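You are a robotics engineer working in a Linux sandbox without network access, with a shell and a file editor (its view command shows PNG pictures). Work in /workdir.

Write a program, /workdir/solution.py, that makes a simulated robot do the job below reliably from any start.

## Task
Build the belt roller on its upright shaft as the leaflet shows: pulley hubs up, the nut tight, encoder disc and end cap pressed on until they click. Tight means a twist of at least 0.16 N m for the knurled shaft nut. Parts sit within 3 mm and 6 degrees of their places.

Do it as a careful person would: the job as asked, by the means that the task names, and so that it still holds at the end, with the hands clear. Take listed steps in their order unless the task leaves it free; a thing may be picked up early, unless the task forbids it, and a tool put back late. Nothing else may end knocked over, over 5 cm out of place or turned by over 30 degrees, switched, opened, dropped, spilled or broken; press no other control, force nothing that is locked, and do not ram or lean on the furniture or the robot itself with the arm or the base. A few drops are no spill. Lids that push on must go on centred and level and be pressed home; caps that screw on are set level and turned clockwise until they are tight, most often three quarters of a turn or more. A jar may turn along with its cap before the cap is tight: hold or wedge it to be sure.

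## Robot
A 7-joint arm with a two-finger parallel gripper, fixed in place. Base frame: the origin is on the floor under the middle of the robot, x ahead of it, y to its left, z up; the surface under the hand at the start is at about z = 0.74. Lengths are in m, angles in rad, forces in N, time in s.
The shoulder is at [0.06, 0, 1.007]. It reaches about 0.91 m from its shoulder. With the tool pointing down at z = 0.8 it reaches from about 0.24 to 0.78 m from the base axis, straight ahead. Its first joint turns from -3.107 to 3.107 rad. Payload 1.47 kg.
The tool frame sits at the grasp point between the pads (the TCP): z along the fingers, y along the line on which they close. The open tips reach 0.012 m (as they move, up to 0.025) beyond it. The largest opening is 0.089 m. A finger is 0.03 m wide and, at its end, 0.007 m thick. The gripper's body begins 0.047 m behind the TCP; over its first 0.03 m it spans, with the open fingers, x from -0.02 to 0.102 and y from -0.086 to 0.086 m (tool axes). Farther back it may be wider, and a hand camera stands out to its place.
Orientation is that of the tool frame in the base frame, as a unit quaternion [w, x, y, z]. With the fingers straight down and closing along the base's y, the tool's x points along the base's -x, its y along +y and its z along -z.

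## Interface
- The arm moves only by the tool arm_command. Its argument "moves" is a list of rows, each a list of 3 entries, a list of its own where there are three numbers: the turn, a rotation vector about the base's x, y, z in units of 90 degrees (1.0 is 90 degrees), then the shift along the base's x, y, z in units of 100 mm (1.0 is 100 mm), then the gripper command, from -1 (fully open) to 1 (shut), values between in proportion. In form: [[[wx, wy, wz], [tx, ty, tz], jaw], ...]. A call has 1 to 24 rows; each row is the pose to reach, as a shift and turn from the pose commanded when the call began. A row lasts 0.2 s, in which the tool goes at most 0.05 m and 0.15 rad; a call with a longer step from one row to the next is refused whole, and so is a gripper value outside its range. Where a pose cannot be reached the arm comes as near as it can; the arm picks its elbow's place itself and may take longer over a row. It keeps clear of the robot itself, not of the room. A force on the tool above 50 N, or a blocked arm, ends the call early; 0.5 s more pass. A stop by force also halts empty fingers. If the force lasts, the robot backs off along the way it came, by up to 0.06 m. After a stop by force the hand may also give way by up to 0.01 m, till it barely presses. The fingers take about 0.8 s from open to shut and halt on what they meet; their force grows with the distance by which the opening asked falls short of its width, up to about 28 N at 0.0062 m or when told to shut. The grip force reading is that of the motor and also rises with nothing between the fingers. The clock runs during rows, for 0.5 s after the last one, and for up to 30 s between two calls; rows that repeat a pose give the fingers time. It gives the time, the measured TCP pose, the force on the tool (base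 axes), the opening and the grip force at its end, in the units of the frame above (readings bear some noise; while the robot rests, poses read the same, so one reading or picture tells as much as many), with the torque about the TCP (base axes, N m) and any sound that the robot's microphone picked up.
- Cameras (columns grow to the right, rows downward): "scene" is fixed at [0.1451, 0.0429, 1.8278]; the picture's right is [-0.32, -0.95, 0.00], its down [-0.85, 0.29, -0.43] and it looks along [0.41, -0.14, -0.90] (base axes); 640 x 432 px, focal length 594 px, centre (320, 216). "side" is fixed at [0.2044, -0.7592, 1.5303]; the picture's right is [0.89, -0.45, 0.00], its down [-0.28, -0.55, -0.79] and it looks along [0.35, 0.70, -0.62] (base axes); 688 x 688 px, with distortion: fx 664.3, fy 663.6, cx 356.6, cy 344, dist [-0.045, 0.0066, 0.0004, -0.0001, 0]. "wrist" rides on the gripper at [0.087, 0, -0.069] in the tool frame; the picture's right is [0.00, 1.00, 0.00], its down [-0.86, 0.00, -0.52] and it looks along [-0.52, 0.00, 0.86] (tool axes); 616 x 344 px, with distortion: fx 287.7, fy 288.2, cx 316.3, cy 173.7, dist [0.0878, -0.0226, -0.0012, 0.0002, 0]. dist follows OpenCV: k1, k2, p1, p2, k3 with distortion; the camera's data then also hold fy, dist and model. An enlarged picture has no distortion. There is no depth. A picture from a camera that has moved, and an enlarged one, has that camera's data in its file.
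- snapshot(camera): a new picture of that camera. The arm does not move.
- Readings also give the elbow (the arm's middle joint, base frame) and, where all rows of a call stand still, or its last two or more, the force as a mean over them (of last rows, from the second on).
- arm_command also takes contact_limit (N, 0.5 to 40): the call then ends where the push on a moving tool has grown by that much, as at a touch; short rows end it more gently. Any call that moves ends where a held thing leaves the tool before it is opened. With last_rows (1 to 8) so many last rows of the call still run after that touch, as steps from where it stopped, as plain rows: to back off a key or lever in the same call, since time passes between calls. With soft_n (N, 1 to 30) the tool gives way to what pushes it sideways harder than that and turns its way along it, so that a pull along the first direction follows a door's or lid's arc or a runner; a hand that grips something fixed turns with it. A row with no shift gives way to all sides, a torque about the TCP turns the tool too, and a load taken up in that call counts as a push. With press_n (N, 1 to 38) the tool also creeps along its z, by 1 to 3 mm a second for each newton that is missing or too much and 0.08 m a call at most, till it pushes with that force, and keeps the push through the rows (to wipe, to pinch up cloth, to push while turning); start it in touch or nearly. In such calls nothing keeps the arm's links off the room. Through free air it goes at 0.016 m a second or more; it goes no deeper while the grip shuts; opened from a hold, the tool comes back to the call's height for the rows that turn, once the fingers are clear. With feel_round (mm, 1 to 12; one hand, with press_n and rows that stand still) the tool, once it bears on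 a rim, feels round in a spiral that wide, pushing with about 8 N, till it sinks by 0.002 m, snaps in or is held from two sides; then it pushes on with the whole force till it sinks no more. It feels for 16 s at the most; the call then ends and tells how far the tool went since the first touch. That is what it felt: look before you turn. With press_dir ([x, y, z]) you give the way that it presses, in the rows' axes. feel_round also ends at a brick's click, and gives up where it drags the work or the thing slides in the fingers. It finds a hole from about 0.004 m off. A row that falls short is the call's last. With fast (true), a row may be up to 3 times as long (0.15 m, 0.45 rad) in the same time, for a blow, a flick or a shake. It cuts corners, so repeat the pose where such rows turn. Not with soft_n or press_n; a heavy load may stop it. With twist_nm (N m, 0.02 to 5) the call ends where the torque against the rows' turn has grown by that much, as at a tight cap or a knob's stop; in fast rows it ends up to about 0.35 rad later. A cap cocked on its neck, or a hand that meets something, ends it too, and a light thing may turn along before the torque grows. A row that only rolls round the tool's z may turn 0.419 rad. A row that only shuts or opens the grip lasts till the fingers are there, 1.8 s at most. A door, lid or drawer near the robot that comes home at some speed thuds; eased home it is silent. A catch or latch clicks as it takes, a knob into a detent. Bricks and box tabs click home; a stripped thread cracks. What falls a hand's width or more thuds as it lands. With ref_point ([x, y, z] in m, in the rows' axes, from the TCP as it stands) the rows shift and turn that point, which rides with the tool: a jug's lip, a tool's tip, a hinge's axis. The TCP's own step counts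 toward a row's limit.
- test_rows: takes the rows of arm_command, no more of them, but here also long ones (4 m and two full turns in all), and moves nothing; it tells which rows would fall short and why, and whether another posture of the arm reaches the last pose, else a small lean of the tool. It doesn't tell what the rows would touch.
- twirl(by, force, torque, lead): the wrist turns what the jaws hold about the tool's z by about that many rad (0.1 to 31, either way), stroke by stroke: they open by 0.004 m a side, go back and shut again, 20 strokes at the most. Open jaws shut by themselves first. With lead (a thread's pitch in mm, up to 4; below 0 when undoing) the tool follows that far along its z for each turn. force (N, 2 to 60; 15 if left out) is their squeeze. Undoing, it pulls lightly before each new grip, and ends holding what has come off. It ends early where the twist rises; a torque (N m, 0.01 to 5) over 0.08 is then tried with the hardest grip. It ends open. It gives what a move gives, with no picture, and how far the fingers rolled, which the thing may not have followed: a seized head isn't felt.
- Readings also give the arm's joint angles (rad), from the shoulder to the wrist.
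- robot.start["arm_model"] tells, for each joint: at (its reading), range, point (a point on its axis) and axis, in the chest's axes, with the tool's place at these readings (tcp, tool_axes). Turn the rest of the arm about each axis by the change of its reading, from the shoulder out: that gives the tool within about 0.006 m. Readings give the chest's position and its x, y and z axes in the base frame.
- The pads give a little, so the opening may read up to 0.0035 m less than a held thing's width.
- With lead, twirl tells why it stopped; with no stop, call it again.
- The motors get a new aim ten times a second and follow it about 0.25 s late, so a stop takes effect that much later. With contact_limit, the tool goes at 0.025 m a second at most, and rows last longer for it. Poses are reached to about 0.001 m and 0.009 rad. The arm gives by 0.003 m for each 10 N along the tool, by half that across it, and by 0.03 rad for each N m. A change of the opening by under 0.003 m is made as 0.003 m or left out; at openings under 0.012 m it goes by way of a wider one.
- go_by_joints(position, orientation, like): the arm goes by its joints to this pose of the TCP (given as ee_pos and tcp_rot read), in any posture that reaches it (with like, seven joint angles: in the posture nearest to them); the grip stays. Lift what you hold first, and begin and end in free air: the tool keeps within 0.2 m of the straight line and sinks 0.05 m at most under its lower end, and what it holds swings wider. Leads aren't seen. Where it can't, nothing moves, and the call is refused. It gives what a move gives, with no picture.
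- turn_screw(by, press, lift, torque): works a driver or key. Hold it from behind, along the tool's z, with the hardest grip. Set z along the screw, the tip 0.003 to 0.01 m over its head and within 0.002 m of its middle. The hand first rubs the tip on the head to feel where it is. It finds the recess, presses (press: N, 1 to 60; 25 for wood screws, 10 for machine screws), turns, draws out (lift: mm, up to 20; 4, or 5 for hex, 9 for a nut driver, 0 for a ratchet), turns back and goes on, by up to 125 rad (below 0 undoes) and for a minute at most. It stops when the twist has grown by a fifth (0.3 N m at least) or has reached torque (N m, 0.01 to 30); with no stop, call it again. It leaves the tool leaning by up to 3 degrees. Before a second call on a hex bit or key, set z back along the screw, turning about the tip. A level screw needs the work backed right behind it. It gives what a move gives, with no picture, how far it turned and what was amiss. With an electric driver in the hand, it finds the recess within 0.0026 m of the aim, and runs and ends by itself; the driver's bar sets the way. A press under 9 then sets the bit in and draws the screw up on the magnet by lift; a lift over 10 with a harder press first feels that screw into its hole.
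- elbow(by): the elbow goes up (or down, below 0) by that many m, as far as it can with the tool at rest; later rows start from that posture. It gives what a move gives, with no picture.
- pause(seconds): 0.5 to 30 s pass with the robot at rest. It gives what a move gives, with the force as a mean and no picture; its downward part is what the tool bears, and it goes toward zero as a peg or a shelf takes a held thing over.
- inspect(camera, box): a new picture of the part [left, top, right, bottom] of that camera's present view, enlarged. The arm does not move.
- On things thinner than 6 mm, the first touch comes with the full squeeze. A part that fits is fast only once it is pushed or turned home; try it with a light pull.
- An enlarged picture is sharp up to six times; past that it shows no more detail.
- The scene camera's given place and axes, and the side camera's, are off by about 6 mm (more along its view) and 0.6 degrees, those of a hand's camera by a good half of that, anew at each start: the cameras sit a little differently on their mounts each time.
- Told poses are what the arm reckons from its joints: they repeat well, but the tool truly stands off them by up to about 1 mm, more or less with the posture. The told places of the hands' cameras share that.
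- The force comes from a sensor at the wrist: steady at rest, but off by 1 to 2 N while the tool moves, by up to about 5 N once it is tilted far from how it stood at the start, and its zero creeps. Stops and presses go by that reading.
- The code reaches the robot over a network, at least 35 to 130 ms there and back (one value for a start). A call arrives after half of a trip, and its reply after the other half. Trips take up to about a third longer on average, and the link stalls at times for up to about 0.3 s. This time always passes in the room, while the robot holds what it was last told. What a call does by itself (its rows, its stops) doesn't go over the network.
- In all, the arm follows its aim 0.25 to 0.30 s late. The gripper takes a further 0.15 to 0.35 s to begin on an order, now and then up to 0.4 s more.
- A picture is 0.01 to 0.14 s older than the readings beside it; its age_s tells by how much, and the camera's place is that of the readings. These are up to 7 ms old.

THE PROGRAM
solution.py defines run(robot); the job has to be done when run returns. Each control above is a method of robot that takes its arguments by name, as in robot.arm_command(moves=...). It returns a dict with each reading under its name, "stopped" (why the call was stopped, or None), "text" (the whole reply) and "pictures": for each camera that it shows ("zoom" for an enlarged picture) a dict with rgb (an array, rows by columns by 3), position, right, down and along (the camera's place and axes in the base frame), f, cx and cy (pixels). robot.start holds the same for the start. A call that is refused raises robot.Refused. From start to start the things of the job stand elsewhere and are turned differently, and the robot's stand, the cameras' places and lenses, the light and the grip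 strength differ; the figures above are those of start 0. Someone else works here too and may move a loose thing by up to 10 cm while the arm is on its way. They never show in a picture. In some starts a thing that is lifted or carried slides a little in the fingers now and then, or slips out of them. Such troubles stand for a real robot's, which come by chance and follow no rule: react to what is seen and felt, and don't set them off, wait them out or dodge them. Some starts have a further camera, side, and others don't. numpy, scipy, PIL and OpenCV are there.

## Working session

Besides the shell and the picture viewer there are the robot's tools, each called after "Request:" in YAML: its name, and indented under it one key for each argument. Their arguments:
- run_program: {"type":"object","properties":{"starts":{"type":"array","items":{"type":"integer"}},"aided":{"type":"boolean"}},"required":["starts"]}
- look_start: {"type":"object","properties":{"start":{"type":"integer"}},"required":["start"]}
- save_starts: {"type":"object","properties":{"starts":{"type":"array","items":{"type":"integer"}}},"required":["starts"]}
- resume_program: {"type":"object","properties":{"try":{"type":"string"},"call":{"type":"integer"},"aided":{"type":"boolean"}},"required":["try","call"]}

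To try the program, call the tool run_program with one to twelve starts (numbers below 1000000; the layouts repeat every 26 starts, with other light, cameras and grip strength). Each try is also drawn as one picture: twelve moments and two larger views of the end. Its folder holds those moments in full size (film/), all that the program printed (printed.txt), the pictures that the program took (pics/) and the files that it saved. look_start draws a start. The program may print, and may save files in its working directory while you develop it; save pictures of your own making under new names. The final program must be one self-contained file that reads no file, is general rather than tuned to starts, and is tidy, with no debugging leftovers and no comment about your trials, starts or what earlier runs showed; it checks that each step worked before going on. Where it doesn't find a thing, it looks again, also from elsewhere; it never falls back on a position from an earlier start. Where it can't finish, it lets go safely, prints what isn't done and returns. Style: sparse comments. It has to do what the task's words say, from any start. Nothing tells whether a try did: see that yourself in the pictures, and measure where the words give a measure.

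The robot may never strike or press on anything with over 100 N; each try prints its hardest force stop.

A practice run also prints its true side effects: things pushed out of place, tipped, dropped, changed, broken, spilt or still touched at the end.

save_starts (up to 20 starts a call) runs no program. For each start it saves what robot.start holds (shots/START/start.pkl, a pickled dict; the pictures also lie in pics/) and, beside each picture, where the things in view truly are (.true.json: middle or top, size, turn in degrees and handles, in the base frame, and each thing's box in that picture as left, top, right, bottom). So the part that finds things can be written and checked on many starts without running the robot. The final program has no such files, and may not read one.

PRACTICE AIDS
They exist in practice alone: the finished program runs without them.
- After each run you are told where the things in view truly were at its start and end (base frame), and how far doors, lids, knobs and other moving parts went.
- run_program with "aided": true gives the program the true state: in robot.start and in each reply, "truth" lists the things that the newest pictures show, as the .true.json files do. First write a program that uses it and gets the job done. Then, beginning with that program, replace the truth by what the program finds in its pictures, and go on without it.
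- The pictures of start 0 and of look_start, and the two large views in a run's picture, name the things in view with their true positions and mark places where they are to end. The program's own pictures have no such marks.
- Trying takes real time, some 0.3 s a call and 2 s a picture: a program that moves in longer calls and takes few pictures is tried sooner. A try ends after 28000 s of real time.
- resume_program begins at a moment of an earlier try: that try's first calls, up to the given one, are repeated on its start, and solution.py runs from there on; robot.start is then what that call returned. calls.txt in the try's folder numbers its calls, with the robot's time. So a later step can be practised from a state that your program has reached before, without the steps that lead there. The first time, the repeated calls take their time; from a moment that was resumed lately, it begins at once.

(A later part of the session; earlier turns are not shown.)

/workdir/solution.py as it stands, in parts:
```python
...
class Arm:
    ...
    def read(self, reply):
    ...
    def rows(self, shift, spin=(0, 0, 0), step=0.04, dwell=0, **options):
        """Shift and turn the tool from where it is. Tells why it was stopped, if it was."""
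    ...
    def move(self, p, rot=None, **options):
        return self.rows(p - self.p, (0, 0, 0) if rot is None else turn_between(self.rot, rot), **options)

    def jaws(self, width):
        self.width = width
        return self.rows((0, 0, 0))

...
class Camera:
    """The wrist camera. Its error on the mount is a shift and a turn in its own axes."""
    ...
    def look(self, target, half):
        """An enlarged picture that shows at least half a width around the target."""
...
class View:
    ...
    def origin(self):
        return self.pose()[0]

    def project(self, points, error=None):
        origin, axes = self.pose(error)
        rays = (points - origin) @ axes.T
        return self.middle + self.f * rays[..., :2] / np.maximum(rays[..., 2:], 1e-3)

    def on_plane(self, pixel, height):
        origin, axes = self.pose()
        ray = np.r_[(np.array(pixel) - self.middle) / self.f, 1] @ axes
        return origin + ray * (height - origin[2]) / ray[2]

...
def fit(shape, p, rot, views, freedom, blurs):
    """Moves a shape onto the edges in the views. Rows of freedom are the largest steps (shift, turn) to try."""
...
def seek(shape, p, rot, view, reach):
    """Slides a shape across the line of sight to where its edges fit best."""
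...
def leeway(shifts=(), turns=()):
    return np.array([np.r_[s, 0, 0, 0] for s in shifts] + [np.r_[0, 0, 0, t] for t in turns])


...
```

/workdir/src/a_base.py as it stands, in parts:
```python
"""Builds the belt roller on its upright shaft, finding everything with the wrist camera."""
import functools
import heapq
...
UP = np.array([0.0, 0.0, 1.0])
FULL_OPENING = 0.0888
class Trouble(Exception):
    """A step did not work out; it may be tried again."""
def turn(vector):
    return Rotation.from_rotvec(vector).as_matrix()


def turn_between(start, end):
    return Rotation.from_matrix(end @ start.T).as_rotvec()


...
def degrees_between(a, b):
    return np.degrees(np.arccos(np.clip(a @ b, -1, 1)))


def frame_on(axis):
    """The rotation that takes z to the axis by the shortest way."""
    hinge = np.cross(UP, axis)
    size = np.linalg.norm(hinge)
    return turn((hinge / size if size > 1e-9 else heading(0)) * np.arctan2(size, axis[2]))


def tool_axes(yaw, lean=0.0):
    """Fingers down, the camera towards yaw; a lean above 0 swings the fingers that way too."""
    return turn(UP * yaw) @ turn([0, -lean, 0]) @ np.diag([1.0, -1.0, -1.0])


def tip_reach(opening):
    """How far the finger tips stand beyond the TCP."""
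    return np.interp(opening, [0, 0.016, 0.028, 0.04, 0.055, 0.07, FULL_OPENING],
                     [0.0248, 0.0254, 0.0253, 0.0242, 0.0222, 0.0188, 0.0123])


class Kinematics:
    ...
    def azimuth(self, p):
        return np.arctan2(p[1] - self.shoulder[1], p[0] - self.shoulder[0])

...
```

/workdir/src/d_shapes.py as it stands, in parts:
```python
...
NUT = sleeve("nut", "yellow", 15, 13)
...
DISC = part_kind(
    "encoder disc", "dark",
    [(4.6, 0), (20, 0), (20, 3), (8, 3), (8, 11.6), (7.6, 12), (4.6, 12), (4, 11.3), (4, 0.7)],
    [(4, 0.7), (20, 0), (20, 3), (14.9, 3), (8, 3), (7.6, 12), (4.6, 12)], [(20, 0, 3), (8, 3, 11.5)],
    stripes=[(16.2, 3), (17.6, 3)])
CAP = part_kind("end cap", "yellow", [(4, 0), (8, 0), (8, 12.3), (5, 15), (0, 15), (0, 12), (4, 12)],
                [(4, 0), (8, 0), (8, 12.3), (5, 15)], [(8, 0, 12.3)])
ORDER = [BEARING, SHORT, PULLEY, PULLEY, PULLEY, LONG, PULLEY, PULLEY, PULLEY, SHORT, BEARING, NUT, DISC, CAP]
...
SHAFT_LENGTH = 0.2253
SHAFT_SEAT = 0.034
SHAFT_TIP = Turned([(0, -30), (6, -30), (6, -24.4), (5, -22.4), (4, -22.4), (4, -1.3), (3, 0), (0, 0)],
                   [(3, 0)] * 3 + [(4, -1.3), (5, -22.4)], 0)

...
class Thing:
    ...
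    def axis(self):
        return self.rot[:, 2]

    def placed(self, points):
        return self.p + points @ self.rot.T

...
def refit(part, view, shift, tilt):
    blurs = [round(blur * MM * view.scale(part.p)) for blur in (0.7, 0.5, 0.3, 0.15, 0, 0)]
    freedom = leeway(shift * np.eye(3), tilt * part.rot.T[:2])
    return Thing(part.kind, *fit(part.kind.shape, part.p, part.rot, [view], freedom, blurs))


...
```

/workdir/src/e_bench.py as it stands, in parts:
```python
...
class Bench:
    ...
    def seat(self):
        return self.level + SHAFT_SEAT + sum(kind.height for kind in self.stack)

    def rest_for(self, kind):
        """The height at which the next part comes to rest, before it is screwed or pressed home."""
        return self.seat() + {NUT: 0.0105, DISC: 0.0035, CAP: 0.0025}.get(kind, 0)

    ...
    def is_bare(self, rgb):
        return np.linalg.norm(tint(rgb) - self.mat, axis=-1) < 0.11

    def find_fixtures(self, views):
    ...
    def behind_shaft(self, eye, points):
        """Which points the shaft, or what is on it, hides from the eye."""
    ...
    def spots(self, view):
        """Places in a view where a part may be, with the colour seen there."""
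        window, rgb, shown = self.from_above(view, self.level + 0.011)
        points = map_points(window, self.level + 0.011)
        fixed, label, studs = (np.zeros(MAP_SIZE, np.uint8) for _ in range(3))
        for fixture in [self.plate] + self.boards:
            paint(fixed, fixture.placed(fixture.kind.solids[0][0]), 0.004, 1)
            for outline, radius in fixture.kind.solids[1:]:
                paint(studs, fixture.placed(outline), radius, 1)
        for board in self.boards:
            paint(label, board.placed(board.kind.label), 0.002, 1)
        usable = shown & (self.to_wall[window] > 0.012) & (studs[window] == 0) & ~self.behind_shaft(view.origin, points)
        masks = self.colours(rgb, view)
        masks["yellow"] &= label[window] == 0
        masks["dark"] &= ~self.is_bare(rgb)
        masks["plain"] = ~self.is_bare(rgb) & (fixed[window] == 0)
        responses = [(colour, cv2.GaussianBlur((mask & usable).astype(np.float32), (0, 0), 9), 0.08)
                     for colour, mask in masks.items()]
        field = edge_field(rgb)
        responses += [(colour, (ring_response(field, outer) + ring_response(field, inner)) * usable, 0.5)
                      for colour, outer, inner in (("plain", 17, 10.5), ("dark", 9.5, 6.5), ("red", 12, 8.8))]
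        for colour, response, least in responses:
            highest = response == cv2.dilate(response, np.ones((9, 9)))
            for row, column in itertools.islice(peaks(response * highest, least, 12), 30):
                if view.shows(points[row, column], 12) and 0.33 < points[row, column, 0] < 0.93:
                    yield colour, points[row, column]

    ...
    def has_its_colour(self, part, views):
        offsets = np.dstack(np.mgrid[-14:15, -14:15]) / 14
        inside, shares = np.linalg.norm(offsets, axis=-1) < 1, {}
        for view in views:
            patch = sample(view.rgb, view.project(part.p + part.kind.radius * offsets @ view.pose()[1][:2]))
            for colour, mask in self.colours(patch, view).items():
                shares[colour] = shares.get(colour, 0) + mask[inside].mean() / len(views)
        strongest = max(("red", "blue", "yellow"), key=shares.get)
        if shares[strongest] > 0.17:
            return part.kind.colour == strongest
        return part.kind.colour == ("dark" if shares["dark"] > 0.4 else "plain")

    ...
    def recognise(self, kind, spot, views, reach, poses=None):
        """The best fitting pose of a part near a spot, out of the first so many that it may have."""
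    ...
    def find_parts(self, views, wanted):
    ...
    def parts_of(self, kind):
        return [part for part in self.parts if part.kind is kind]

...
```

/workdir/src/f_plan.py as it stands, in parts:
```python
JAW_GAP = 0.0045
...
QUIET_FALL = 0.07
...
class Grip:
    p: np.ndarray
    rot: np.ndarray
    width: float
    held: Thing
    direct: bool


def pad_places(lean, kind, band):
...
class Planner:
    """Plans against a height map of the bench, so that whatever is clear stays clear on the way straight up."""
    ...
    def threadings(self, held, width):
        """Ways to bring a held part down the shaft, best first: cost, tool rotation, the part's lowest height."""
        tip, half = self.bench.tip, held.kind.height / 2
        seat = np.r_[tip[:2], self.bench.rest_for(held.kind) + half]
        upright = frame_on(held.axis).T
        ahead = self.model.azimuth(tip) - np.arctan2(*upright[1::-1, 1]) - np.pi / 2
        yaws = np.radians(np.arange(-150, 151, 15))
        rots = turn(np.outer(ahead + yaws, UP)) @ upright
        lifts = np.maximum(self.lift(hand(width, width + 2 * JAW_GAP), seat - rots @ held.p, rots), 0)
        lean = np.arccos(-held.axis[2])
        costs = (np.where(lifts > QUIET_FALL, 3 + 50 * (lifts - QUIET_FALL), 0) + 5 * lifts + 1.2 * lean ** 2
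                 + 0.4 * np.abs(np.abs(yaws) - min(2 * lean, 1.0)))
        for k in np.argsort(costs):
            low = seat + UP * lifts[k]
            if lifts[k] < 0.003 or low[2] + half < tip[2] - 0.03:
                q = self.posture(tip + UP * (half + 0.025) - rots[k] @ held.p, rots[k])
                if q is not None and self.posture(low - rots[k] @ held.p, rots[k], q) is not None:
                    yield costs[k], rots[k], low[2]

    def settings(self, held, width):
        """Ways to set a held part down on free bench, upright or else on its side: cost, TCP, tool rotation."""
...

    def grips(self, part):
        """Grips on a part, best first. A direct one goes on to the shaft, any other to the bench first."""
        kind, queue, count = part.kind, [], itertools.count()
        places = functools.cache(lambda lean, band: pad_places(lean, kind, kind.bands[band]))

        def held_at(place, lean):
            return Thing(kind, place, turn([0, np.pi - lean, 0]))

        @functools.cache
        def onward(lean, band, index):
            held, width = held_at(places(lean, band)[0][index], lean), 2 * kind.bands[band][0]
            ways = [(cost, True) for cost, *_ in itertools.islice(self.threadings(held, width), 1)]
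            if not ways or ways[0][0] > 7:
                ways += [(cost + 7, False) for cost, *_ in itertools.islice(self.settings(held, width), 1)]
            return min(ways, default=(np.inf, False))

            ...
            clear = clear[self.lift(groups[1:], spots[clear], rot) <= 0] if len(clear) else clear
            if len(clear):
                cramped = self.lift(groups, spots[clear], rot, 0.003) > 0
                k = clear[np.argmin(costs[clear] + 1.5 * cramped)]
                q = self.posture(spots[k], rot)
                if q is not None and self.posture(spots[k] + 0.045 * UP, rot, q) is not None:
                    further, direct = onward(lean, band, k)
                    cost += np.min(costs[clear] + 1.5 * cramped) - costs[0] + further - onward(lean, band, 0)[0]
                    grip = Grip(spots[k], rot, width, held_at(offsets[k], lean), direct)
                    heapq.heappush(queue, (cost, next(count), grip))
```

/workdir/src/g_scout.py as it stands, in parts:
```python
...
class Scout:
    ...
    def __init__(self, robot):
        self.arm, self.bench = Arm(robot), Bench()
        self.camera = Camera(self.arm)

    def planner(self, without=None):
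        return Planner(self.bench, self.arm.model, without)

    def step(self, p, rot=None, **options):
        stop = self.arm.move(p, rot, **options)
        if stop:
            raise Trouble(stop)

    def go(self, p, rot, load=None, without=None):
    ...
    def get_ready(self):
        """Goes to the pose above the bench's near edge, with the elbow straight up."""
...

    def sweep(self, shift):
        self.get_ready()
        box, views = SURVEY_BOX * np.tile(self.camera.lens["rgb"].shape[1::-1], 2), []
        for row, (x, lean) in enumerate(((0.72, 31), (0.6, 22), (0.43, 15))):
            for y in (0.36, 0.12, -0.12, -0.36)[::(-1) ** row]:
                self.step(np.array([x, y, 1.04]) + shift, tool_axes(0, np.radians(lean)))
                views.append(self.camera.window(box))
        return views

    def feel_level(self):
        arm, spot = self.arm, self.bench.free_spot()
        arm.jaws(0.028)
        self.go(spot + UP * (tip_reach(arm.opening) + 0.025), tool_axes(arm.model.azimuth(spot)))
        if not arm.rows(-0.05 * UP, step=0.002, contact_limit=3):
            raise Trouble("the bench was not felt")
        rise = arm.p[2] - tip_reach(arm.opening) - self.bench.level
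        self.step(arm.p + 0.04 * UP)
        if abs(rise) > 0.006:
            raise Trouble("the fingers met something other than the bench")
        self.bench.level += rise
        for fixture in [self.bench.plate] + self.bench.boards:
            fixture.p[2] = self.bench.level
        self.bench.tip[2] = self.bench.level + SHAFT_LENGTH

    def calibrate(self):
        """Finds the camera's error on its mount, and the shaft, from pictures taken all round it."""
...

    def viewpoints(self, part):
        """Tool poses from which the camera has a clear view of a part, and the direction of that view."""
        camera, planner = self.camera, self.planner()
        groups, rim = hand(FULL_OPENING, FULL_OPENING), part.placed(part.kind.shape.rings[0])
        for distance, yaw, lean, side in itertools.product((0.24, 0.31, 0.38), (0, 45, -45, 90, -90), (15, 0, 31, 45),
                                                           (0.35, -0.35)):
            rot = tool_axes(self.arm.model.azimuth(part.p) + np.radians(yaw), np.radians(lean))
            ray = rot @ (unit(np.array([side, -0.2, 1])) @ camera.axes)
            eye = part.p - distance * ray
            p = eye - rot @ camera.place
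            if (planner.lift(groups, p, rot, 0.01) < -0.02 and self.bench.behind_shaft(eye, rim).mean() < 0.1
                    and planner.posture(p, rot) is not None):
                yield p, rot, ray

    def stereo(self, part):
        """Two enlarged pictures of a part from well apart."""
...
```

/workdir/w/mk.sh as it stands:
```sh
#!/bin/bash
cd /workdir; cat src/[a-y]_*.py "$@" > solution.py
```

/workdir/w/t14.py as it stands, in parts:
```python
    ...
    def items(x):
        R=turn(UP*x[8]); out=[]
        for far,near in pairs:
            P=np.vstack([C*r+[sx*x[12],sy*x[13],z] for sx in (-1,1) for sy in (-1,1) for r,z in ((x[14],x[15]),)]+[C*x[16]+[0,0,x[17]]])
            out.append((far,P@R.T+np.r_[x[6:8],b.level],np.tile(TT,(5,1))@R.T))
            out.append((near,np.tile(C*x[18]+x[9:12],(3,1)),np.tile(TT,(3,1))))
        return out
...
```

View /workdir/w/a.png

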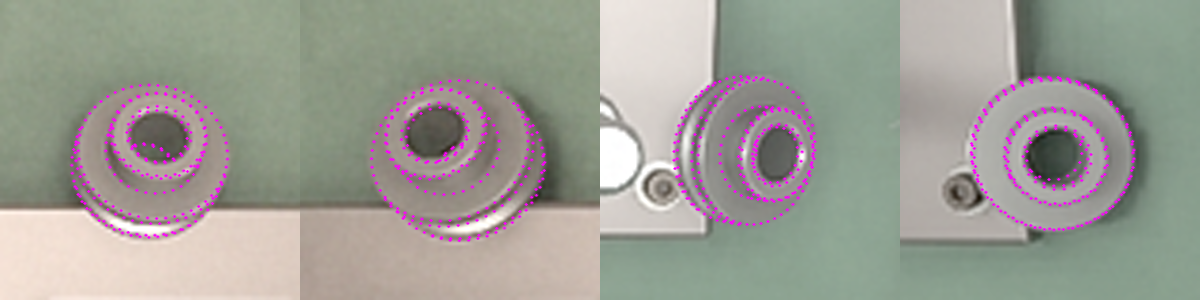

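```bash
cd /workdir && python - <<'E'
p='/workdir/src/e_bench.py'; s=open(p).read()
s=s.replace('''return part.kind.colour == ("dark" if shares["dark"] > 0.4 else "plain")''','''return part.kind.colour == "plain" or part.kind.colour == "dark" and shares["dark"] > 0.35''')
s=s.replace('''        masks["plain"] = ~self.is_bare(rgb) & (fixed[window] == 0)
''','''        masks["plain"] = ~self.is_bare(rgb) & (fixed[window] == 0) | masks["dark"]
''')
s=s.replace("return self.seat() + {NUT: 0.0105, DISC: 0.0035, CAP: 0.0025}.get(kind, 0)","return self.tip[2] - HANGS[kind] if kind in HANGS else self.seat()")
open(p,'w').write(s)
p='/workdir/src/d_shapes.py'; s=open(p).read()
s=s.replace("SHAFT_SEAT = 0.034\n","SHAFT_SEAT = 0.034\nHANGS = {NUT: 0.0268, DISC: 0.021, CAP: 0.0083}\n")
open(p,'w').write(s)
p='/workdir/src/f_plan.py'; s=open(p).read()
s=s.replace("3 + 50 * (lifts - QUIET_FALL)","9 + 50 * (lifts - QUIET_FALL)")
s=s.replace("+ 0.4 * np.abs(np.abs(yaws) - min(2 * lean, 1.0)))","+ 0.4 * np.abs(np.abs(yaws) - min(2 * lean, 1.0)) + 2 * (held.axis[0] < -0.2))")
s=s.replace("    direct: bool\n","    direct: bool\n    cost: float\n")
s=s.replace("def grips(self, part):","def grips(self, part, to_shaft=True):")
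s=s.replace("itertools.islice(self.threadings(held, width), 1)]","itertools.islice(self.threadings(held, width), int(to_shaft))]")
s=s.replace("held_at(offsets[k], lean), direct)","held_at(offsets[k], lean), direct, cost)")
open(p,'w').write(s)
p='/workdir/src/g_scout.py'; s=open(p).read()
s=s.replace("def viewpoints(self, part):","def viewpoints(self, part, hidden=0.1):").replace("rim).mean() < 0.1","rim).mean() <= hidden")
s=s.replace("        self.camera = Camera(self.arm)\n","        self.camera = Camera(self.arm)\n        self.chance = np.random.default_rng(0)\n")
s=s.replace('''    def sweep(self, shift):
        self.get_ready()
''','''    def sweep(self, shifted):
        self.get_ready()
        shift = shifted * self.chance.uniform([-0.05, -0.08, 0], [0, 0, 0.02])
''')
s=s.replace('''    def feel_level''','''    def survey(self, views=()):
        wanted = ORDER[len(self.bench.stack):]
        for attempt in range(3):
            if attempt or not views:
                views = [*views, *self.sweep(True)]
            self.bench.find_parts(views, wanted)
            if len(self.bench.parts) == len(wanted):
                return

    def feel_level''')
s+='''
    def study(self, part):
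        """The part's pose as seen from close by."""
        views = self.stereo(part)
        found = self.bench.recognise(part.kind, part.p, views, 0.008)
        if found.score < 0.26 or not self.bench.has_its_colour(found, views):
            raise Trouble(f"the {part.kind.name} is not where it was seen")
        self.bench.parts[self.bench.parts.index(part)] = found
        return found

    def sight(self, part, reach):
        """Where a part that should lie just so shows from here, at its height."""
        view = self.camera.look(part.p, part.kind.radius + 0.008)
        guess = Thing(part.kind, seek(part.kind.shape, part.p, part.rot, view, reach)[0], part.rot)
        return refit(guess, view, 0.001, 0.02), view
'''
open(p,'w').write(s)
E
cat > src/h_job.py <<'E'


class Job(Scout):
    def __init__(self, robot):
        super().__init__(robot)
        self.held, self.grip = None, None

    def prepare(self):
        views = self.sweep(False)
        self.bench.find_fixtures(views)
        self.feel_level()
        self.calibrate()
        self.bench.find_fixtures(views)
        self.survey(views)

    def best_grip(self, part, to_shaft):
        return next(self.planner(part).grips(part, to_shaft), None)

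    def choose(self, kind):
        """The part to take next, and whether it goes to the shaft or only out of the way."""
        bench = self.bench
        future = copy.copy(bench)
        future.stack = ORDER[:-3]
        for part in bench.parts:
            if np.linalg.norm((part.p - bench.tip)[:2]) < 0.07 and part.kind is not kind:
                if next(Planner(future, self.arm.model, part).grips(part, False), None) is None:
                    if self.best_grip(part, False):
                        return part, False
        parts = bench.parts_of(kind)
        grips = [(grip.cost, k) for k, grip in enumerate(self.best_grip(part, True) for part in parts) if grip]
        if grips:
            return parts[min(grips)[1]], True
        if not parts:
            raise Trouble(f"no {kind.name} is in sight")
        for other in sorted(bench.parts, key=lambda other: np.linalg.norm(other.p - parts[0].p))[1:4]:
            if np.linalg.norm(other.p - parts[0].p) < 0.09 and self.best_grip(other, False):
                return other, False
        raise Trouble(f"the {kind.name} cannot be gripped where it lies")

    def pick(self, part, to_shaft):
        arm = self.arm
        part = self.study(part)
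        grip = self.grip = self.best_grip(part, to_shaft)
        if grip is None:
            raise Trouble(f"the {part.kind.name} cannot be gripped where it lies")
        arm.jaws(grip.width + 2 * JAW_GAP)
        self.go(grip.p + 0.045 * UP, grip.rot)
        seen, view = self.sight(part, 0.004)
        p = grip.p
        if self.bench.behind_shaft(view.origin, part.placed(part.kind.shape.rings[0])).mean() < 0.3:
            if seen.score < 0.4 * part.score:
                raise Trouble(f"the {part.kind.name} has moved")
            p = p + view.on_plane(view.project(seen.p), part.p[2]) - part.p
        self.step(p + 0.03 * UP, grip.rot)
        if arm.move(p, grip.rot, step=0.004, contact_limit=4):
            if arm.p[2] > p[2] + 0.002:
                raise Trouble("the fingers met something on the way down")
            arm.rows(0.0006 * UP)
        held = Thing(part.kind, grip.held.p + arm.rot.T @ (p - arm.p) * [1, 0, 1], grip.held.rot)
        arm.jaws(0)
        if not -0.004 < arm.opening - grip.width < 0.002:
            arm.jaws(grip.width + 2 * JAW_GAP)
            raise Trouble(f"the fingers did not shut on the {part.kind.name} as planned")
        self.held = held
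        self.bench.parts.remove(part)
        self.step(arm.p + 0.035 * UP, step=0.012)
        self.look_in_hand()

    def look_in_hand(self):
        arm, held, kind = self.arm, self.held, self.held.kind
        p, rot, hinge = arm.p + arm.rot @ held.p, arm.rot @ held.rot, arm.rot[:, 1]
        view = self.camera.look(p, kind.radius + 0.009)
        freedom = leeway(arm.rot.T * [[0.002], [0.0005], [0.002]], [0.08 * hinge])
        guesses = []
        for angle in (0, 0.2, -0.2, 0.4, -0.4, 0.65, -0.65):
            tilted = turn(hinge * angle) @ rot
            start = seek(kind.shape, p, tilted, view, 0.007)[0]
            guesses.append(Thing(kind, *fit(kind.shape, start, tilted, [view], freedom, [8, 6, 4, 2, 1, 1, 0, 0])))
            guesses[-1].score -= 0.05 * abs(angle)
        seen = max(guesses, key=lambda guess: guess.score)
        if seen.score < 0.12 or arm.opening < self.grip.width - 0.005:
            raise Trouble(f"the {kind.name} is not seen in the hand")
        self.held = Thing(kind, arm.rot.T @ (seen.p - arm.p), arm.rot.T @ seen.rot, seen.score)

    def let_go(self):
        self.arm.jaws(max(self.arm.opening, self.grip.width) + 2 * JAW_GAP)
        self.held = None

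    def set_down(self):
        arm, held = self.arm, self.held
        _, p, rot = next(self.planner().settings(held, self.grip.width), (0, None, None))
        if p is None:
            raise Trouble(f"there is no place to set the {held.kind.name} down")
        self.go(p + 0.025 * UP, rot, held)
        arm.rows(-0.027 * UP, step=0.003, contact_limit=3)
        self.bench.parts.append(Thing(held.kind, arm.p + arm.rot @ held.p, arm.rot @ held.rot))
        self.let_go()
        self.step(arm.p + 0.045 * UP, step=0.015)

    def hover(self):
        """Brings the held part over the shaft, upright. Gives the lowest height that its middle may go to."""
        for _ in range(3):
            held = self.held
            _, rot, low = next(self.planner().threadings(held, self.grip.width), (0, None, None))
            if rot is None:
                break
            above = self.bench.tip + UP * (held.kind.height / 2 + 0.012)
            if np.linalg.norm(self.arm.p + self.arm.rot @ held.p - above) < 0.02:
                self.step(above - rot @ held.p, rot)
            else:
                self.go(above - rot @ held.p, rot, held)
            self.look_in_hand()
            if np.linalg.norm(self.held.p - held.p) < 0.0015 and degrees_between(self.held.axis, held.axis) < 3:
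                rot = frame_on(rot @ self.held.axis).T @ rot
                self.step(above - 0.007 * UP - rot @ self.held.p, rot)
                return low
        raise Trouble(f"the {self.held.kind.name} does not sit well in the hand")

    def thread(self):
        arm, kind, tip = self.arm, self.held.kind, self.bench.tip
        low = self.hover()
        top, zero, stops = arm.p[2], arm.force, 0
        seated = low < self.bench.rest_for(kind) + kind.height / 2 + 0.001
        bottom = low - (arm.rot @ self.held.p)[2] - 0.002 * seated
        while arm.p[2] > bottom + 0.0007 and stops < 3:
            aside = np.clip((arm.force - zero) * [1, 1, 0] * 0.00012, -0.0008, 0.0008)
            stop = arm.rows(aside - UP * min(arm.p[2] - bottom, 0.024), step=0.004, dwell=2, contact_limit=5)
            if arm.opening < self.grip.width - 0.005:
                break
            stops += bool(stop)
            if stop and arm.p[2] < bottom + 0.005:
                break
        depth = tip[2] - (arm.p + arm.rot @ self.held.p)[2] + kind.height / 2
        if depth < min(0.015, HANGS.get(kind, 1) - 0.003) and arm.opening > self.grip.width - 0.005:
            self.step(np.r_[arm.p[:2], top + 0.007], step=0.01)
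            raise Trouble(f"the {kind.name} did not go onto the shaft")
        self.let_go()
        self.step(np.r_[arm.p[:2], top + 0.01], step=0.02)

    def height_on_shaft(self, kind, bottom):
        """How far above this height a part is seen on the shaft, or None if it is not seen near it."""
        part = Thing(kind, np.r_[self.bench.tip[:2], bottom + kind.height / 2], np.eye(3))
        for p, rot, ray in itertools.islice(self.viewpoints(part, 1), 2):
            self.go(p, rot)
            self.arm.jaws(FULL_OPENING)
            seen, view = self.sight(part, 0.002)
            ray = seen.p - view.origin
            share = (part.p - view.origin)[:2] @ ray[:2] / (ray[:2] @ ray[:2])
            if seen.score > 0.15:
                return view.origin[2] + share * ray[2] - part.p[2]
        return None

    def straddle(self, width, tips):
        """Lowers the open fingers round the shaft till their tips are at this height."""
        arm, tip = self.arm, self.bench.tip
        arm.jaws(width)
        self.go(tip + UP * (tip_reach(width) + 0.012), tool_axes(arm.model.azimuth(tip)))
        self.step(np.r_[tip[:2], tips + tip_reach(width)], step=0.004, contact_limit=5)

    def withdraw(self, width):
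        self.arm.jaws(width)
        self.step(np.r_[self.arm.p[:2], self.bench.tip[2] + 0.05], step=0.015)

    def tighten(self):
        arm = self.arm
        self.straddle(0.042, self.bench.rest_for(NUT) + 0.002)
        for _ in range(7):
            if arm.read(arm.robot.twirl(by=31, force=15, torque=0.22, lead=1.75))["stopped"]:
                break
        arm.jaws(0)
        before = arm.rot
        stop = arm.rows((0, 0, 0), -0.3 * UP, twist_nm=0.2)
        tight = stop and np.linalg.norm(turn_between(before, arm.rot)) < 0.15
        self.withdraw(0.042)
        if not tight:
            raise Trouble("the nut is not tight")

    def press_home(self):
        arm, heard = self.arm, len(self.arm.sounds)
        for force in (12, 22, 30, 38):
            arm.rows((0, 0, 0), dwell=8, press_n=force, soft_n=1)
            if any("snap" in sound for sound in arm.sounds[heard:]):
                break
        arm.rows((0, 0, 0), dwell=8, press_n=1, soft_n=1)
        return any("snap" in sound for sound in arm.sounds[heard:])

    def press_disc(self):
        self.straddle(0.025, self.bench.rest_for(DISC) + 0.0045)
        self.arm.jaws(0)
        clicked = self.press_home()
        self.withdraw(0.025)
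        if not clicked:
            raise Trouble("the disc did not click")

    def press_cap(self):
        self.straddle(0, self.bench.rest_for(CAP) + CAP.height + 0.002)
        clicked = self.press_home()
        self.arm.rows(0.03 * UP, step=0.015)
        if not clicked:
            raise Trouble("the cap did not click")

    def add(self, kind):
        for _ in range(12):
            try:
                part, to_shaft = self.choose(kind)
                self.pick(part, to_shaft)
                if not self.grip.direct:
                    self.set_down()
                    continue
                self.thread()
                if self.height_on_shaft(kind, self.bench.rest_for(kind)) is not None:
                    return
            except Trouble as trouble:
                print("Trying again:", trouble)
                if self.held and self.arm.opening > self.grip.width - 0.005:
                    self.set_down()
                self.held = None
            self.survey()
        raise Trouble(f"the {kind.name} is not on the shaft")

    def build(self):
        self.prepare()
        for kind in ORDER[len(self.bench.stack):]:
            self.add(kind)
            if kind is NUT:
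                self.tighten()
            elif kind is DISC:
                self.press_disc()
            elif kind is CAP:
                self.press_cap()
            self.bench.stack.append(kind)
        self.get_ready()
E
sed -i 's/^import functools/import copy\nimport functools/' src/a_base.py
cat > w/log.py <<'E'


import pickle,time,traceback
np.set_printoptions(precision=4,suppress=True,linewidth=200,legacy='1.25')
LOG={'close':[],'hand':[],'sight':[],'surveys':[]}
def pack(v): return dict(rgb=v.rgb,f=v.f,cx=v.middle[0]+.5,cy=v.middle[1]+.5,position=v.told_origin,right=v.told_axes[0],down=v.told_axes[1],along=v.told_axes[2])
OUT=open('trace.txt','w'); J=[None]; N=[0]
def say(*a): print(f'[{N[0]} {J[0].arm.reply["t"]:.0f}s]',*a,file=OUT,flush=True)
def mm(v): return (np.array(v)*1000).round(1)
def lean_of(h): return round(np.degrees(np.arctan2(h.axis[0],-h.axis[2])),1)
def wrap(cls,name,after):
    f=getattr(cls,name)
    def g(s,*a,**k):
        try: r=f(s,*a,**k)
        except Trouble as e: say('TROUBLE in',name,e); raise
        after(s,r,*a,**k); return r
    setattr(cls,name,g)
class Counted:
    def __init__(s,r): s.r=r
    def __getattr__(s,n):
        f=getattr(s.r,n)
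        if n in('start','Refused'): return f
        def g(**k):
            N[0]+=1; r=f(**k)
            if J[0] is not None:
                h=[l for l in r['text'].splitlines() if l.startswith('heard')]
                opts={a:b for a,b in k.items() if a not in('moves','box','position','orientation','like','camera')}
                if r.get('stopped') or h or 'press_n' in k or n=='twirl' or 'contact_limit' in k and len(k['moves'])>0 and J[0].held: say('   ',n,opts,np.array(r['ee_pos']),'F',np.round(r.get('mean force',r['wrist_force']),1),'open',r['opening'],r.get('stopped') or '',*h)
            return r
        return g
LAST=[None]
wrap(Camera,'window',lambda s,r,box: LAST.__setitem__(0,r))
wrap(Scout,'sweep',lambda s,r,sh: (LOG.setdefault('survey',[pack(v) for v in r]),LOG['surveys'].append((len(s.bench.stack),[pack(v) for v in r])) if sh else 0))
wrap(Scout,'adjust',lambda s,r,pairs: (LOG.update(pairs=[[pack(v) for v in p] for p in pairs],level=s.bench.level,error=s.camera.error),say('calibrated',mm(s.camera.error),s.bench.tip,s.bench.level)))
wrap(Bench,'find_parts',lambda s,r,v,w: say('parts',len(s.parts),'of',len(w),[(p.kind.name,p.p.round(3).tolist(),round(p.score,2),round(degrees_between(p.axis,UP))) for p in s.parts if p.score<0.38 or p.axis[2]<0.99]))
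wrap(Scout,'stereo',lambda s,r,part: LOG['close'].append((part.kind.name,part.p,part.rot,[pack(v) for v in r])))
wrap(Scout,'study',lambda s,r,part: say('study',r.kind.name,r.p,'moved',mm(r.p-part.p),f'score {r.score:.2f} tilt {degrees_between(r.axis,UP):.0f}'))
wrap(Scout,'sight',lambda s,r,part,reach: (LOG['sight'].append((part.kind.name,part.p,part.rot,pack(r[1]))),say('  sight',f'{r[0].score:.2f}',mm(r[1].on_plane(r[1].project(r[0].p),part.p[2])-part.p))))
def hand_log(s,r):
    LOG['hand'].append((s.held.kind.name,s.arm.p,s.arm.rot,s.grip.held.p,s.grip.held.rot,s.held.p,s.held.rot,pack(LAST[0]),s.arm.opening))
    say('  in hand',f'{s.held.score:.2f}',mm(s.held.p),lean_of(s.held),'planned',mm(s.grip.held.p),lean_of(s.grip.held),f'w {s.grip.width:.3f} open {s.arm.opening} direct {s.grip.direct} cost {s.grip.cost:.1f}','q',s.arm.q.round(1))
wrap(Job,'look_in_hand',hand_log)
wrap(Job,'hover',lambda s,r: say('  hover: low',round(r,4),'fall',mm(r-s.held.kind.height/2-s.bench.rest_for(s.held.kind)),'F',s.arm.force.round(1)))
wrap(Job,'height_on_shaft',lambda s,r,k,b: say('  on shaft',k.name,r and mm(r)))
for n in ('pick','thread','set_down','tighten','press_disc','press_cap','choose'): wrap(Job,n,lambda *a,**k:0)
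def run(robot):
    job=J[0]=Job(Counted(robot)); t0=time.process_time()
    try: job.build(); print('done')
    except Exception: print(traceback.format_exc()[-700:])
    finally:
        say('end cpu',round(time.process_time()-t0)); pickle.dump(LOG,open('log.pkl','wb'))
E
w/mk.sh w/log.py; python -c "import ast;ast.parse(open('solution.py').read())"
```

```text
(no output)
```

Request:
run_program:
  starts: [104]

```text
start 104: the program ran to its end; ended at 949 s after 490 calls; force stops 0; side effects: none; picture: runs/025_start104/film.png
truly, at the start (base frame, m): ball bearing middle [0.472, -0.226, 0.744], turned -63.0 degrees; short spacer middle [0.518, 0.016, 0.745], turned 128.0 degrees; belt pulley middle [0.59, 0.228, 0.748], turned 149.0 degrees; belt pulley middle [0.446, -0.007, 0.748], turned -28.0 degrees; belt pulley middle [0.714, 0.053, 0.756], turned 46.0 degrees; long spacer middle [0.628, -0.422, 0.751], turned 159.0 degrees; belt pulley middle [0.564, 0.159, 0.748], turned -158.0 degrees; belt pulley middle [0.534, -0.124, 0.748], turned 177.0 degrees; belt pulley middle [0.397, 0.097, 0.748], turned -39.0 degrees; short spacer middle [0.733, -0.019, 0.745], turned 19.0 degrees; ball bearing middle [0.426, -0.104, 0.744], turned -44.0 degrees; knurled shaft nut middle [0.724, -0.129, 0.746], turned 4.0 degrees; encoder disc middle [0.515, 0.075, 0.746], turned -103.0 degrees; shaft end cap middle [0.571, 0.052, 0.747], turned -111.0 degrees
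truly, at the end (base frame, m): ball bearing middle [0.472, -0.226, 0.744], turned -63.0 degrees; short spacer middle [0.518, 0.016, 0.745], turned 128.0 degrees; belt pulley middle [0.59, 0.228, 0.748], turned 149.0 degrees; belt pulley middle [0.446, -0.007, 0.748], turned -28.0 degrees; belt pulley middle [0.714, 0.053, 0.756], turned 46.0 degrees; long spacer middle [0.628, -0.422, 0.751], turned 159.0 degrees; belt pulley middle [0.564, 0.159, 0.748], turned -158.0 degrees; belt pulley middle [0.534, -0.124, 0.748], turned 177.0 degrees; belt pulley middle [0.397, 0.097, 0.748], turned -39.0 degrees; short spacer middle [0.733, -0.019, 0.745], turned 19.0 degrees; ball bearing middle [0.426, -0.104, 0.744], turned -44.0 degrees; knurled shaft nut middle [0.724, -0.129, 0.746], turned 4.0 degrees; encoder disc middle [0.515, 0.075, 0.746], turned -103.0 degrees; shaft end cap middle [0.571, 0.052, 0.747], turned -111.0 degrees; spacer board middle [0.645, -0.265, 0.747], turned -90.0 degrees
Trying again: no way leads there
Trying again: no way leads there
Trying again: no way leads there
Trying again: no way leads there
Trying again: no way leads there
Trying again: no way leads there
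Trying again: no way leads there
Trying again: no way leads there
Trying again: no way leads there
Trying again: no way leads there
Trying again: no way leads there
Trying again: no way leads there
Traceback (most recent call last):
  File "solution.py", line 1448, in run
    try: job.build(); print('done')
         ~~~~~~~~~^^
  File "solution.py", line 1392, in build
    self.add(kind)
    ~~~~~~~~^^^^^^
  File "solution.py", line 1387, in add
    raise Trouble(f"the {kind.name} is not on the shaft")
<run_path>.Trouble: the bearing is not on the shaft
```

```bash
cd /workdir && ls && ls src w && wc -l src/*.py && cat w/mk.sh && cat w/log.py && cat runs/025_start104/trace.txt | tail -80
```

```text
pics
runs
shots
solution.py
src
start0
w
src:
a_base.py
b_arm.py
c_vision.py
d_shapes.py
e_bench.py
f_plan.py
g_scout.py
h_job.py

w:
a.png
b.png
dev.py
dry.py
e1.py
e10.py
e11.py
e12.py
e13.py
e14.py
e15.py
e2.py
e3.py
e4.py
e5.py
e6.py
e7.py
e8.py
e9.py
lib0.py
log.py
m0.png
m1.png
m2.png
mk.sh
mont.py
o1.txt
ortho.py
t1.py
t10.py
t11.py
t12.py
t13.py
t14.py
t15.py
t16.py
t17.py
t18.py
t19.py
t2.py
t3.py
t4.py
t5.py
t6.py
t7.py
t8.py
t9.py
tile.py
truth.py
  104 src/a_base.py
   48 src/b_arm.py
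  228 src/c_vision.py
  124 src/d_shapes.py
  252 src/e_bench.py
  239 src/f_plan.py
  173 src/g_scout.py
  232 src/h_job.py
 1400 total
#!/bin/bash
cd /workdir; cat src/[a-y]_*.py "$@" > solution.py


import pickle,time,traceback
np.set_printoptions(precision=4,suppress=True,linewidth=200,legacy='1.25')
LOG={'close':[],'hand':[],'sight':[],'surveys':[]}
def pack(v): return dict(rgb=v.rgb,f=v.f,cx=v.middle[0]+.5,cy=v.middle[1]+.5,position=v.told_origin,right=v.told_axes[0],down=v.told_axes[1],along=v.told_axes[2])
OUT=open('trace.txt','w'); J=[None]; N=[0]
def say(*a): print(f'[{N[0]} {J[0].arm.reply["t"]:.0f}s]',*a,file=OUT,flush=True)
def mm(v): return (np.array(v)*1000).round(1)
def lean_of(h): return round(np.degrees(np.arctan2(h.axis[0],-h.axis[2])),1)
def wrap(cls,name,after):
    f=getattr(cls,name)
    def g(s,*a,**k):
        try: r=f(s,*a,**k)
        except Trouble as e: say('TROUBLE in',name,e); raise
        after(s,r,*a,**k); return r
    setattr(cls,name,g)
class Counted:
    def __init__(s,r): s.r=r
    def __getattr__(s,n):
        f=getattr(s.r,n)
        if n in('start','Refused'): return f
        def g(**k):
            N[0]+=1; r=f(**k)
            if J[0] is not None:
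                h=[l for l in r['text'].splitlines() if l.startswith('heard')]
                opts={a:b for a,b in k.items() if a not in('moves','box','position','orientation','like','camera')}
                if r.get('stopped') or h or 'press_n' in k or n=='twirl' or 'contact_limit' in k and len(k['moves'])>0 and J[0].held: say('   ',n,opts,np.array(r['ee_pos']),'F',np.round(r.get('mean force',r['wrist_force']),1),'open',r['opening'],r.get('stopped') or '',*h)
            return r
        return g
LAST=[None]
wrap(Camera,'window',lambda s,r,box: LAST.__setitem__(0,r))
wrap(Scout,'sweep',lambda s,r,sh: (LOG.setdefault('survey',[pack(v) for v in r]),LOG['surveys'].append((len(s.bench.stack),[pack(v) for v in r])) if sh else 0))
wrap(Scout,'adjust',lambda s,r,pairs: (LOG.update(pairs=[[pack(v) for v in p] for p in pairs],level=s.bench.level,error=s.camera.error),say('calibrated',mm(s.camera.error),s.bench.tip,s.bench.level)))
wrap(Bench,'find_parts',lambda s,r,v,w: say('parts',len(s.parts),'of',len(w),[(p.kind.name,p.p.round(3).tolist(),round(p.score,2),round(degrees_between(p.axis,UP))) for p in s.parts if p.score<0.38 or p.axis[2]<0.99]))
wrap(Scout,'stereo',lambda s,r,part: LOG['close'].append((part.kind.name,part.p,part.rot,[pack(v) for v in r])))
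wrap(Scout,'study',lambda s,r,part: say('study',r.kind.name,r.p,'moved',mm(r.p-part.p),f'score {r.score:.2f} tilt {degrees_between(r.axis,UP):.0f}'))
wrap(Scout,'sight',lambda s,r,part,reach: (LOG['sight'].append((part.kind.name,part.p,part.rot,pack(r[1]))),say('  sight',f'{r[0].score:.2f}',mm(r[1].on_plane(r[1].project(r[0].p),part.p[2])-part.p))))
def hand_log(s,r):
    LOG['hand'].append((s.held.kind.name,s.arm.p,s.arm.rot,s.grip.held.p,s.grip.held.rot,s.held.p,s.held.rot,pack(LAST[0]),s.arm.opening))
    say('  in hand',f'{s.held.score:.2f}',mm(s.held.p),lean_of(s.held),'planned',mm(s.grip.held.p),lean_of(s.grip.held),f'w {s.grip.width:.3f} open {s.arm.opening} direct {s.grip.direct} cost {s.grip.cost:.1f}','q',s.arm.q.round(1))
wrap(Job,'look_in_hand',hand_log)
wrap(Job,'hover',lambda s,r: say('  hover: low',round(r,4),'fall',mm(r-s.held.kind.height/2-s.bench.rest_for(s.held.kind)),'F',s.arm.force.round(1)))
wrap(Job,'height_on_shaft',lambda s,r,k,b: say('  on shaft',k.name,r and mm(r)))
for n in ('pick','thread','set_down','tighten','press_disc','press_cap','choose'): wrap(Job,n,lambda *a,**k:0)
def run(robot):
    job=J[0]=Job(Counted(robot)); t0=time.process_time()
    try: job.build(); print('done')
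    except Exception: print(traceback.format_exc()[-700:])
    finally:
        say('end cpu',round(time.process_time()-t0)); pickle.dump(LOG,open('log.pkl','wb'))
[31 41s]     arm_command {'contact_limit': 3} [ 0.5091 -0.0497  0.7652] F [-0.4 -0.2  0.6] open 0.0281 stopped in row 14: the force on the tool changed by as much as was asked; the commanded pose now lies on the row's line, as far along as the tool got
[70 78s] calibrated [ 1.5  0.3  2.1 -0.3  2.8 -2.8] [ 0.6339 -0.0546  0.9659] 0.7399091666666666
[70 78s] parts 14 of 14 []
[76 115s] study bearing [ 0.4706 -0.2262  0.7439] moved [-0.  -0.1  0. ] score 0.59 tilt 0
[77 118s] TROUBLE in pick no way leads there
[105 154s] parts 14 of 14 [('encoder disc', [0.514, 0.075, 0.746], 0.33, 0)]
[111 184s] study bearing [ 0.4705 -0.2261  0.7439] moved [-0.   0.3  0. ] score 0.60 tilt 0
[112 187s] TROUBLE in pick no way leads there
[140 222s] parts 14 of 14 [('encoder disc', [0.514, 0.076, 0.746], 0.32, 0)]
[146 258s] study bearing [ 0.4705 -0.226   0.7439] moved [0.1 0.2 0. ] score 0.60 tilt 0
[147 261s] TROUBLE in pick no way leads there
[175 296s] parts 14 of 14 []
[181 325s] study bearing [ 0.4705 -0.2262  0.7439] moved [0.  0.1 0. ] score 0.60 tilt 0
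[182 328s] TROUBLE in pick no way leads there
[210 363s] parts 14 of 14 [('encoder disc', [0.517, 0.072, 0.751], 0.36, 139), ('short spacer', [0.731, -0.017, 0.747], 0.42, 15)]
[216 396s] study bearing [ 0.4706 -0.2262  0.7439] moved [0.1 0.3 0. ] score 0.60 tilt 0
[217 399s] TROUBLE in pick no way leads there
[245 434s] parts 14 of 14 [('encoder disc', [0.518, 0.081, 0.749], 0.34, 152)]
[251 472s] study bearing [ 0.4705 -0.2261  0.7439] moved [-0.2  0.   0. ] score 0.60 tilt 0
[252 474s] TROUBLE in pick no way leads there
[280 509s] parts 14 of 14 [('encoder disc', [0.514, 0.076, 0.746], 0.36, 0)]
[286 545s] study bearing [ 0.4705 -0.2261  0.7439] moved [-0.1  0.4  0. ] score 0.61 tilt 0
[287 547s] TROUBLE in pick no way leads there
[315 584s] parts 14 of 14 [('encoder disc', [0.514, 0.075, 0.746], 0.33, 0)]
[321 620s] study bearing [ 0.4706 -0.226   0.7439] moved [-0.2  0.3  0. ] score 0.60 tilt 0
[322 623s] TROUBLE in pick no way leads there
[350 658s] parts 14 of 14 [('encoder disc', [0.52, 0.08, 0.749], 0.38, 148)]
[356 694s] study bearing [ 0.4705 -0.2261  0.7439] moved [0.  0.3 0. ] score 0.60 tilt 0
[357 697s] TROUBLE in pick no way leads there
[385 732s] parts 14 of 14 []
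[391 767s] study bearing [ 0.4706 -0.226   0.7439] moved [0.2 0.5 0. ] score 0.60 tilt 0
[392 770s] TROUBLE in pick no way leads there
[420 806s] parts 14 of 14 [('encoder disc', [0.514, 0.075, 0.746], 0.35, 0)]
[426 841s] study bearing [ 0.4705 -0.226   0.7439] moved [0.  0.4 0. ] score 0.60 tilt 0
[427 844s] TROUBLE in pick no way leads there
[455 877s] parts 14 of 14 [('encoder disc', [0.514, 0.075, 0.746], 0.33, 0)]
[461 909s] study bearing [ 0.4706 -0.2261  0.7439] moved [0.1 0.5 0. ] score 0.60 tilt 0
[462 912s] TROUBLE in pick no way leads there
[490 949s] parts 14 of 14 [('encoder disc', [0.519, 0.081, 0.749], 0.43, 144)]
[490 949s] end cpu 401
```

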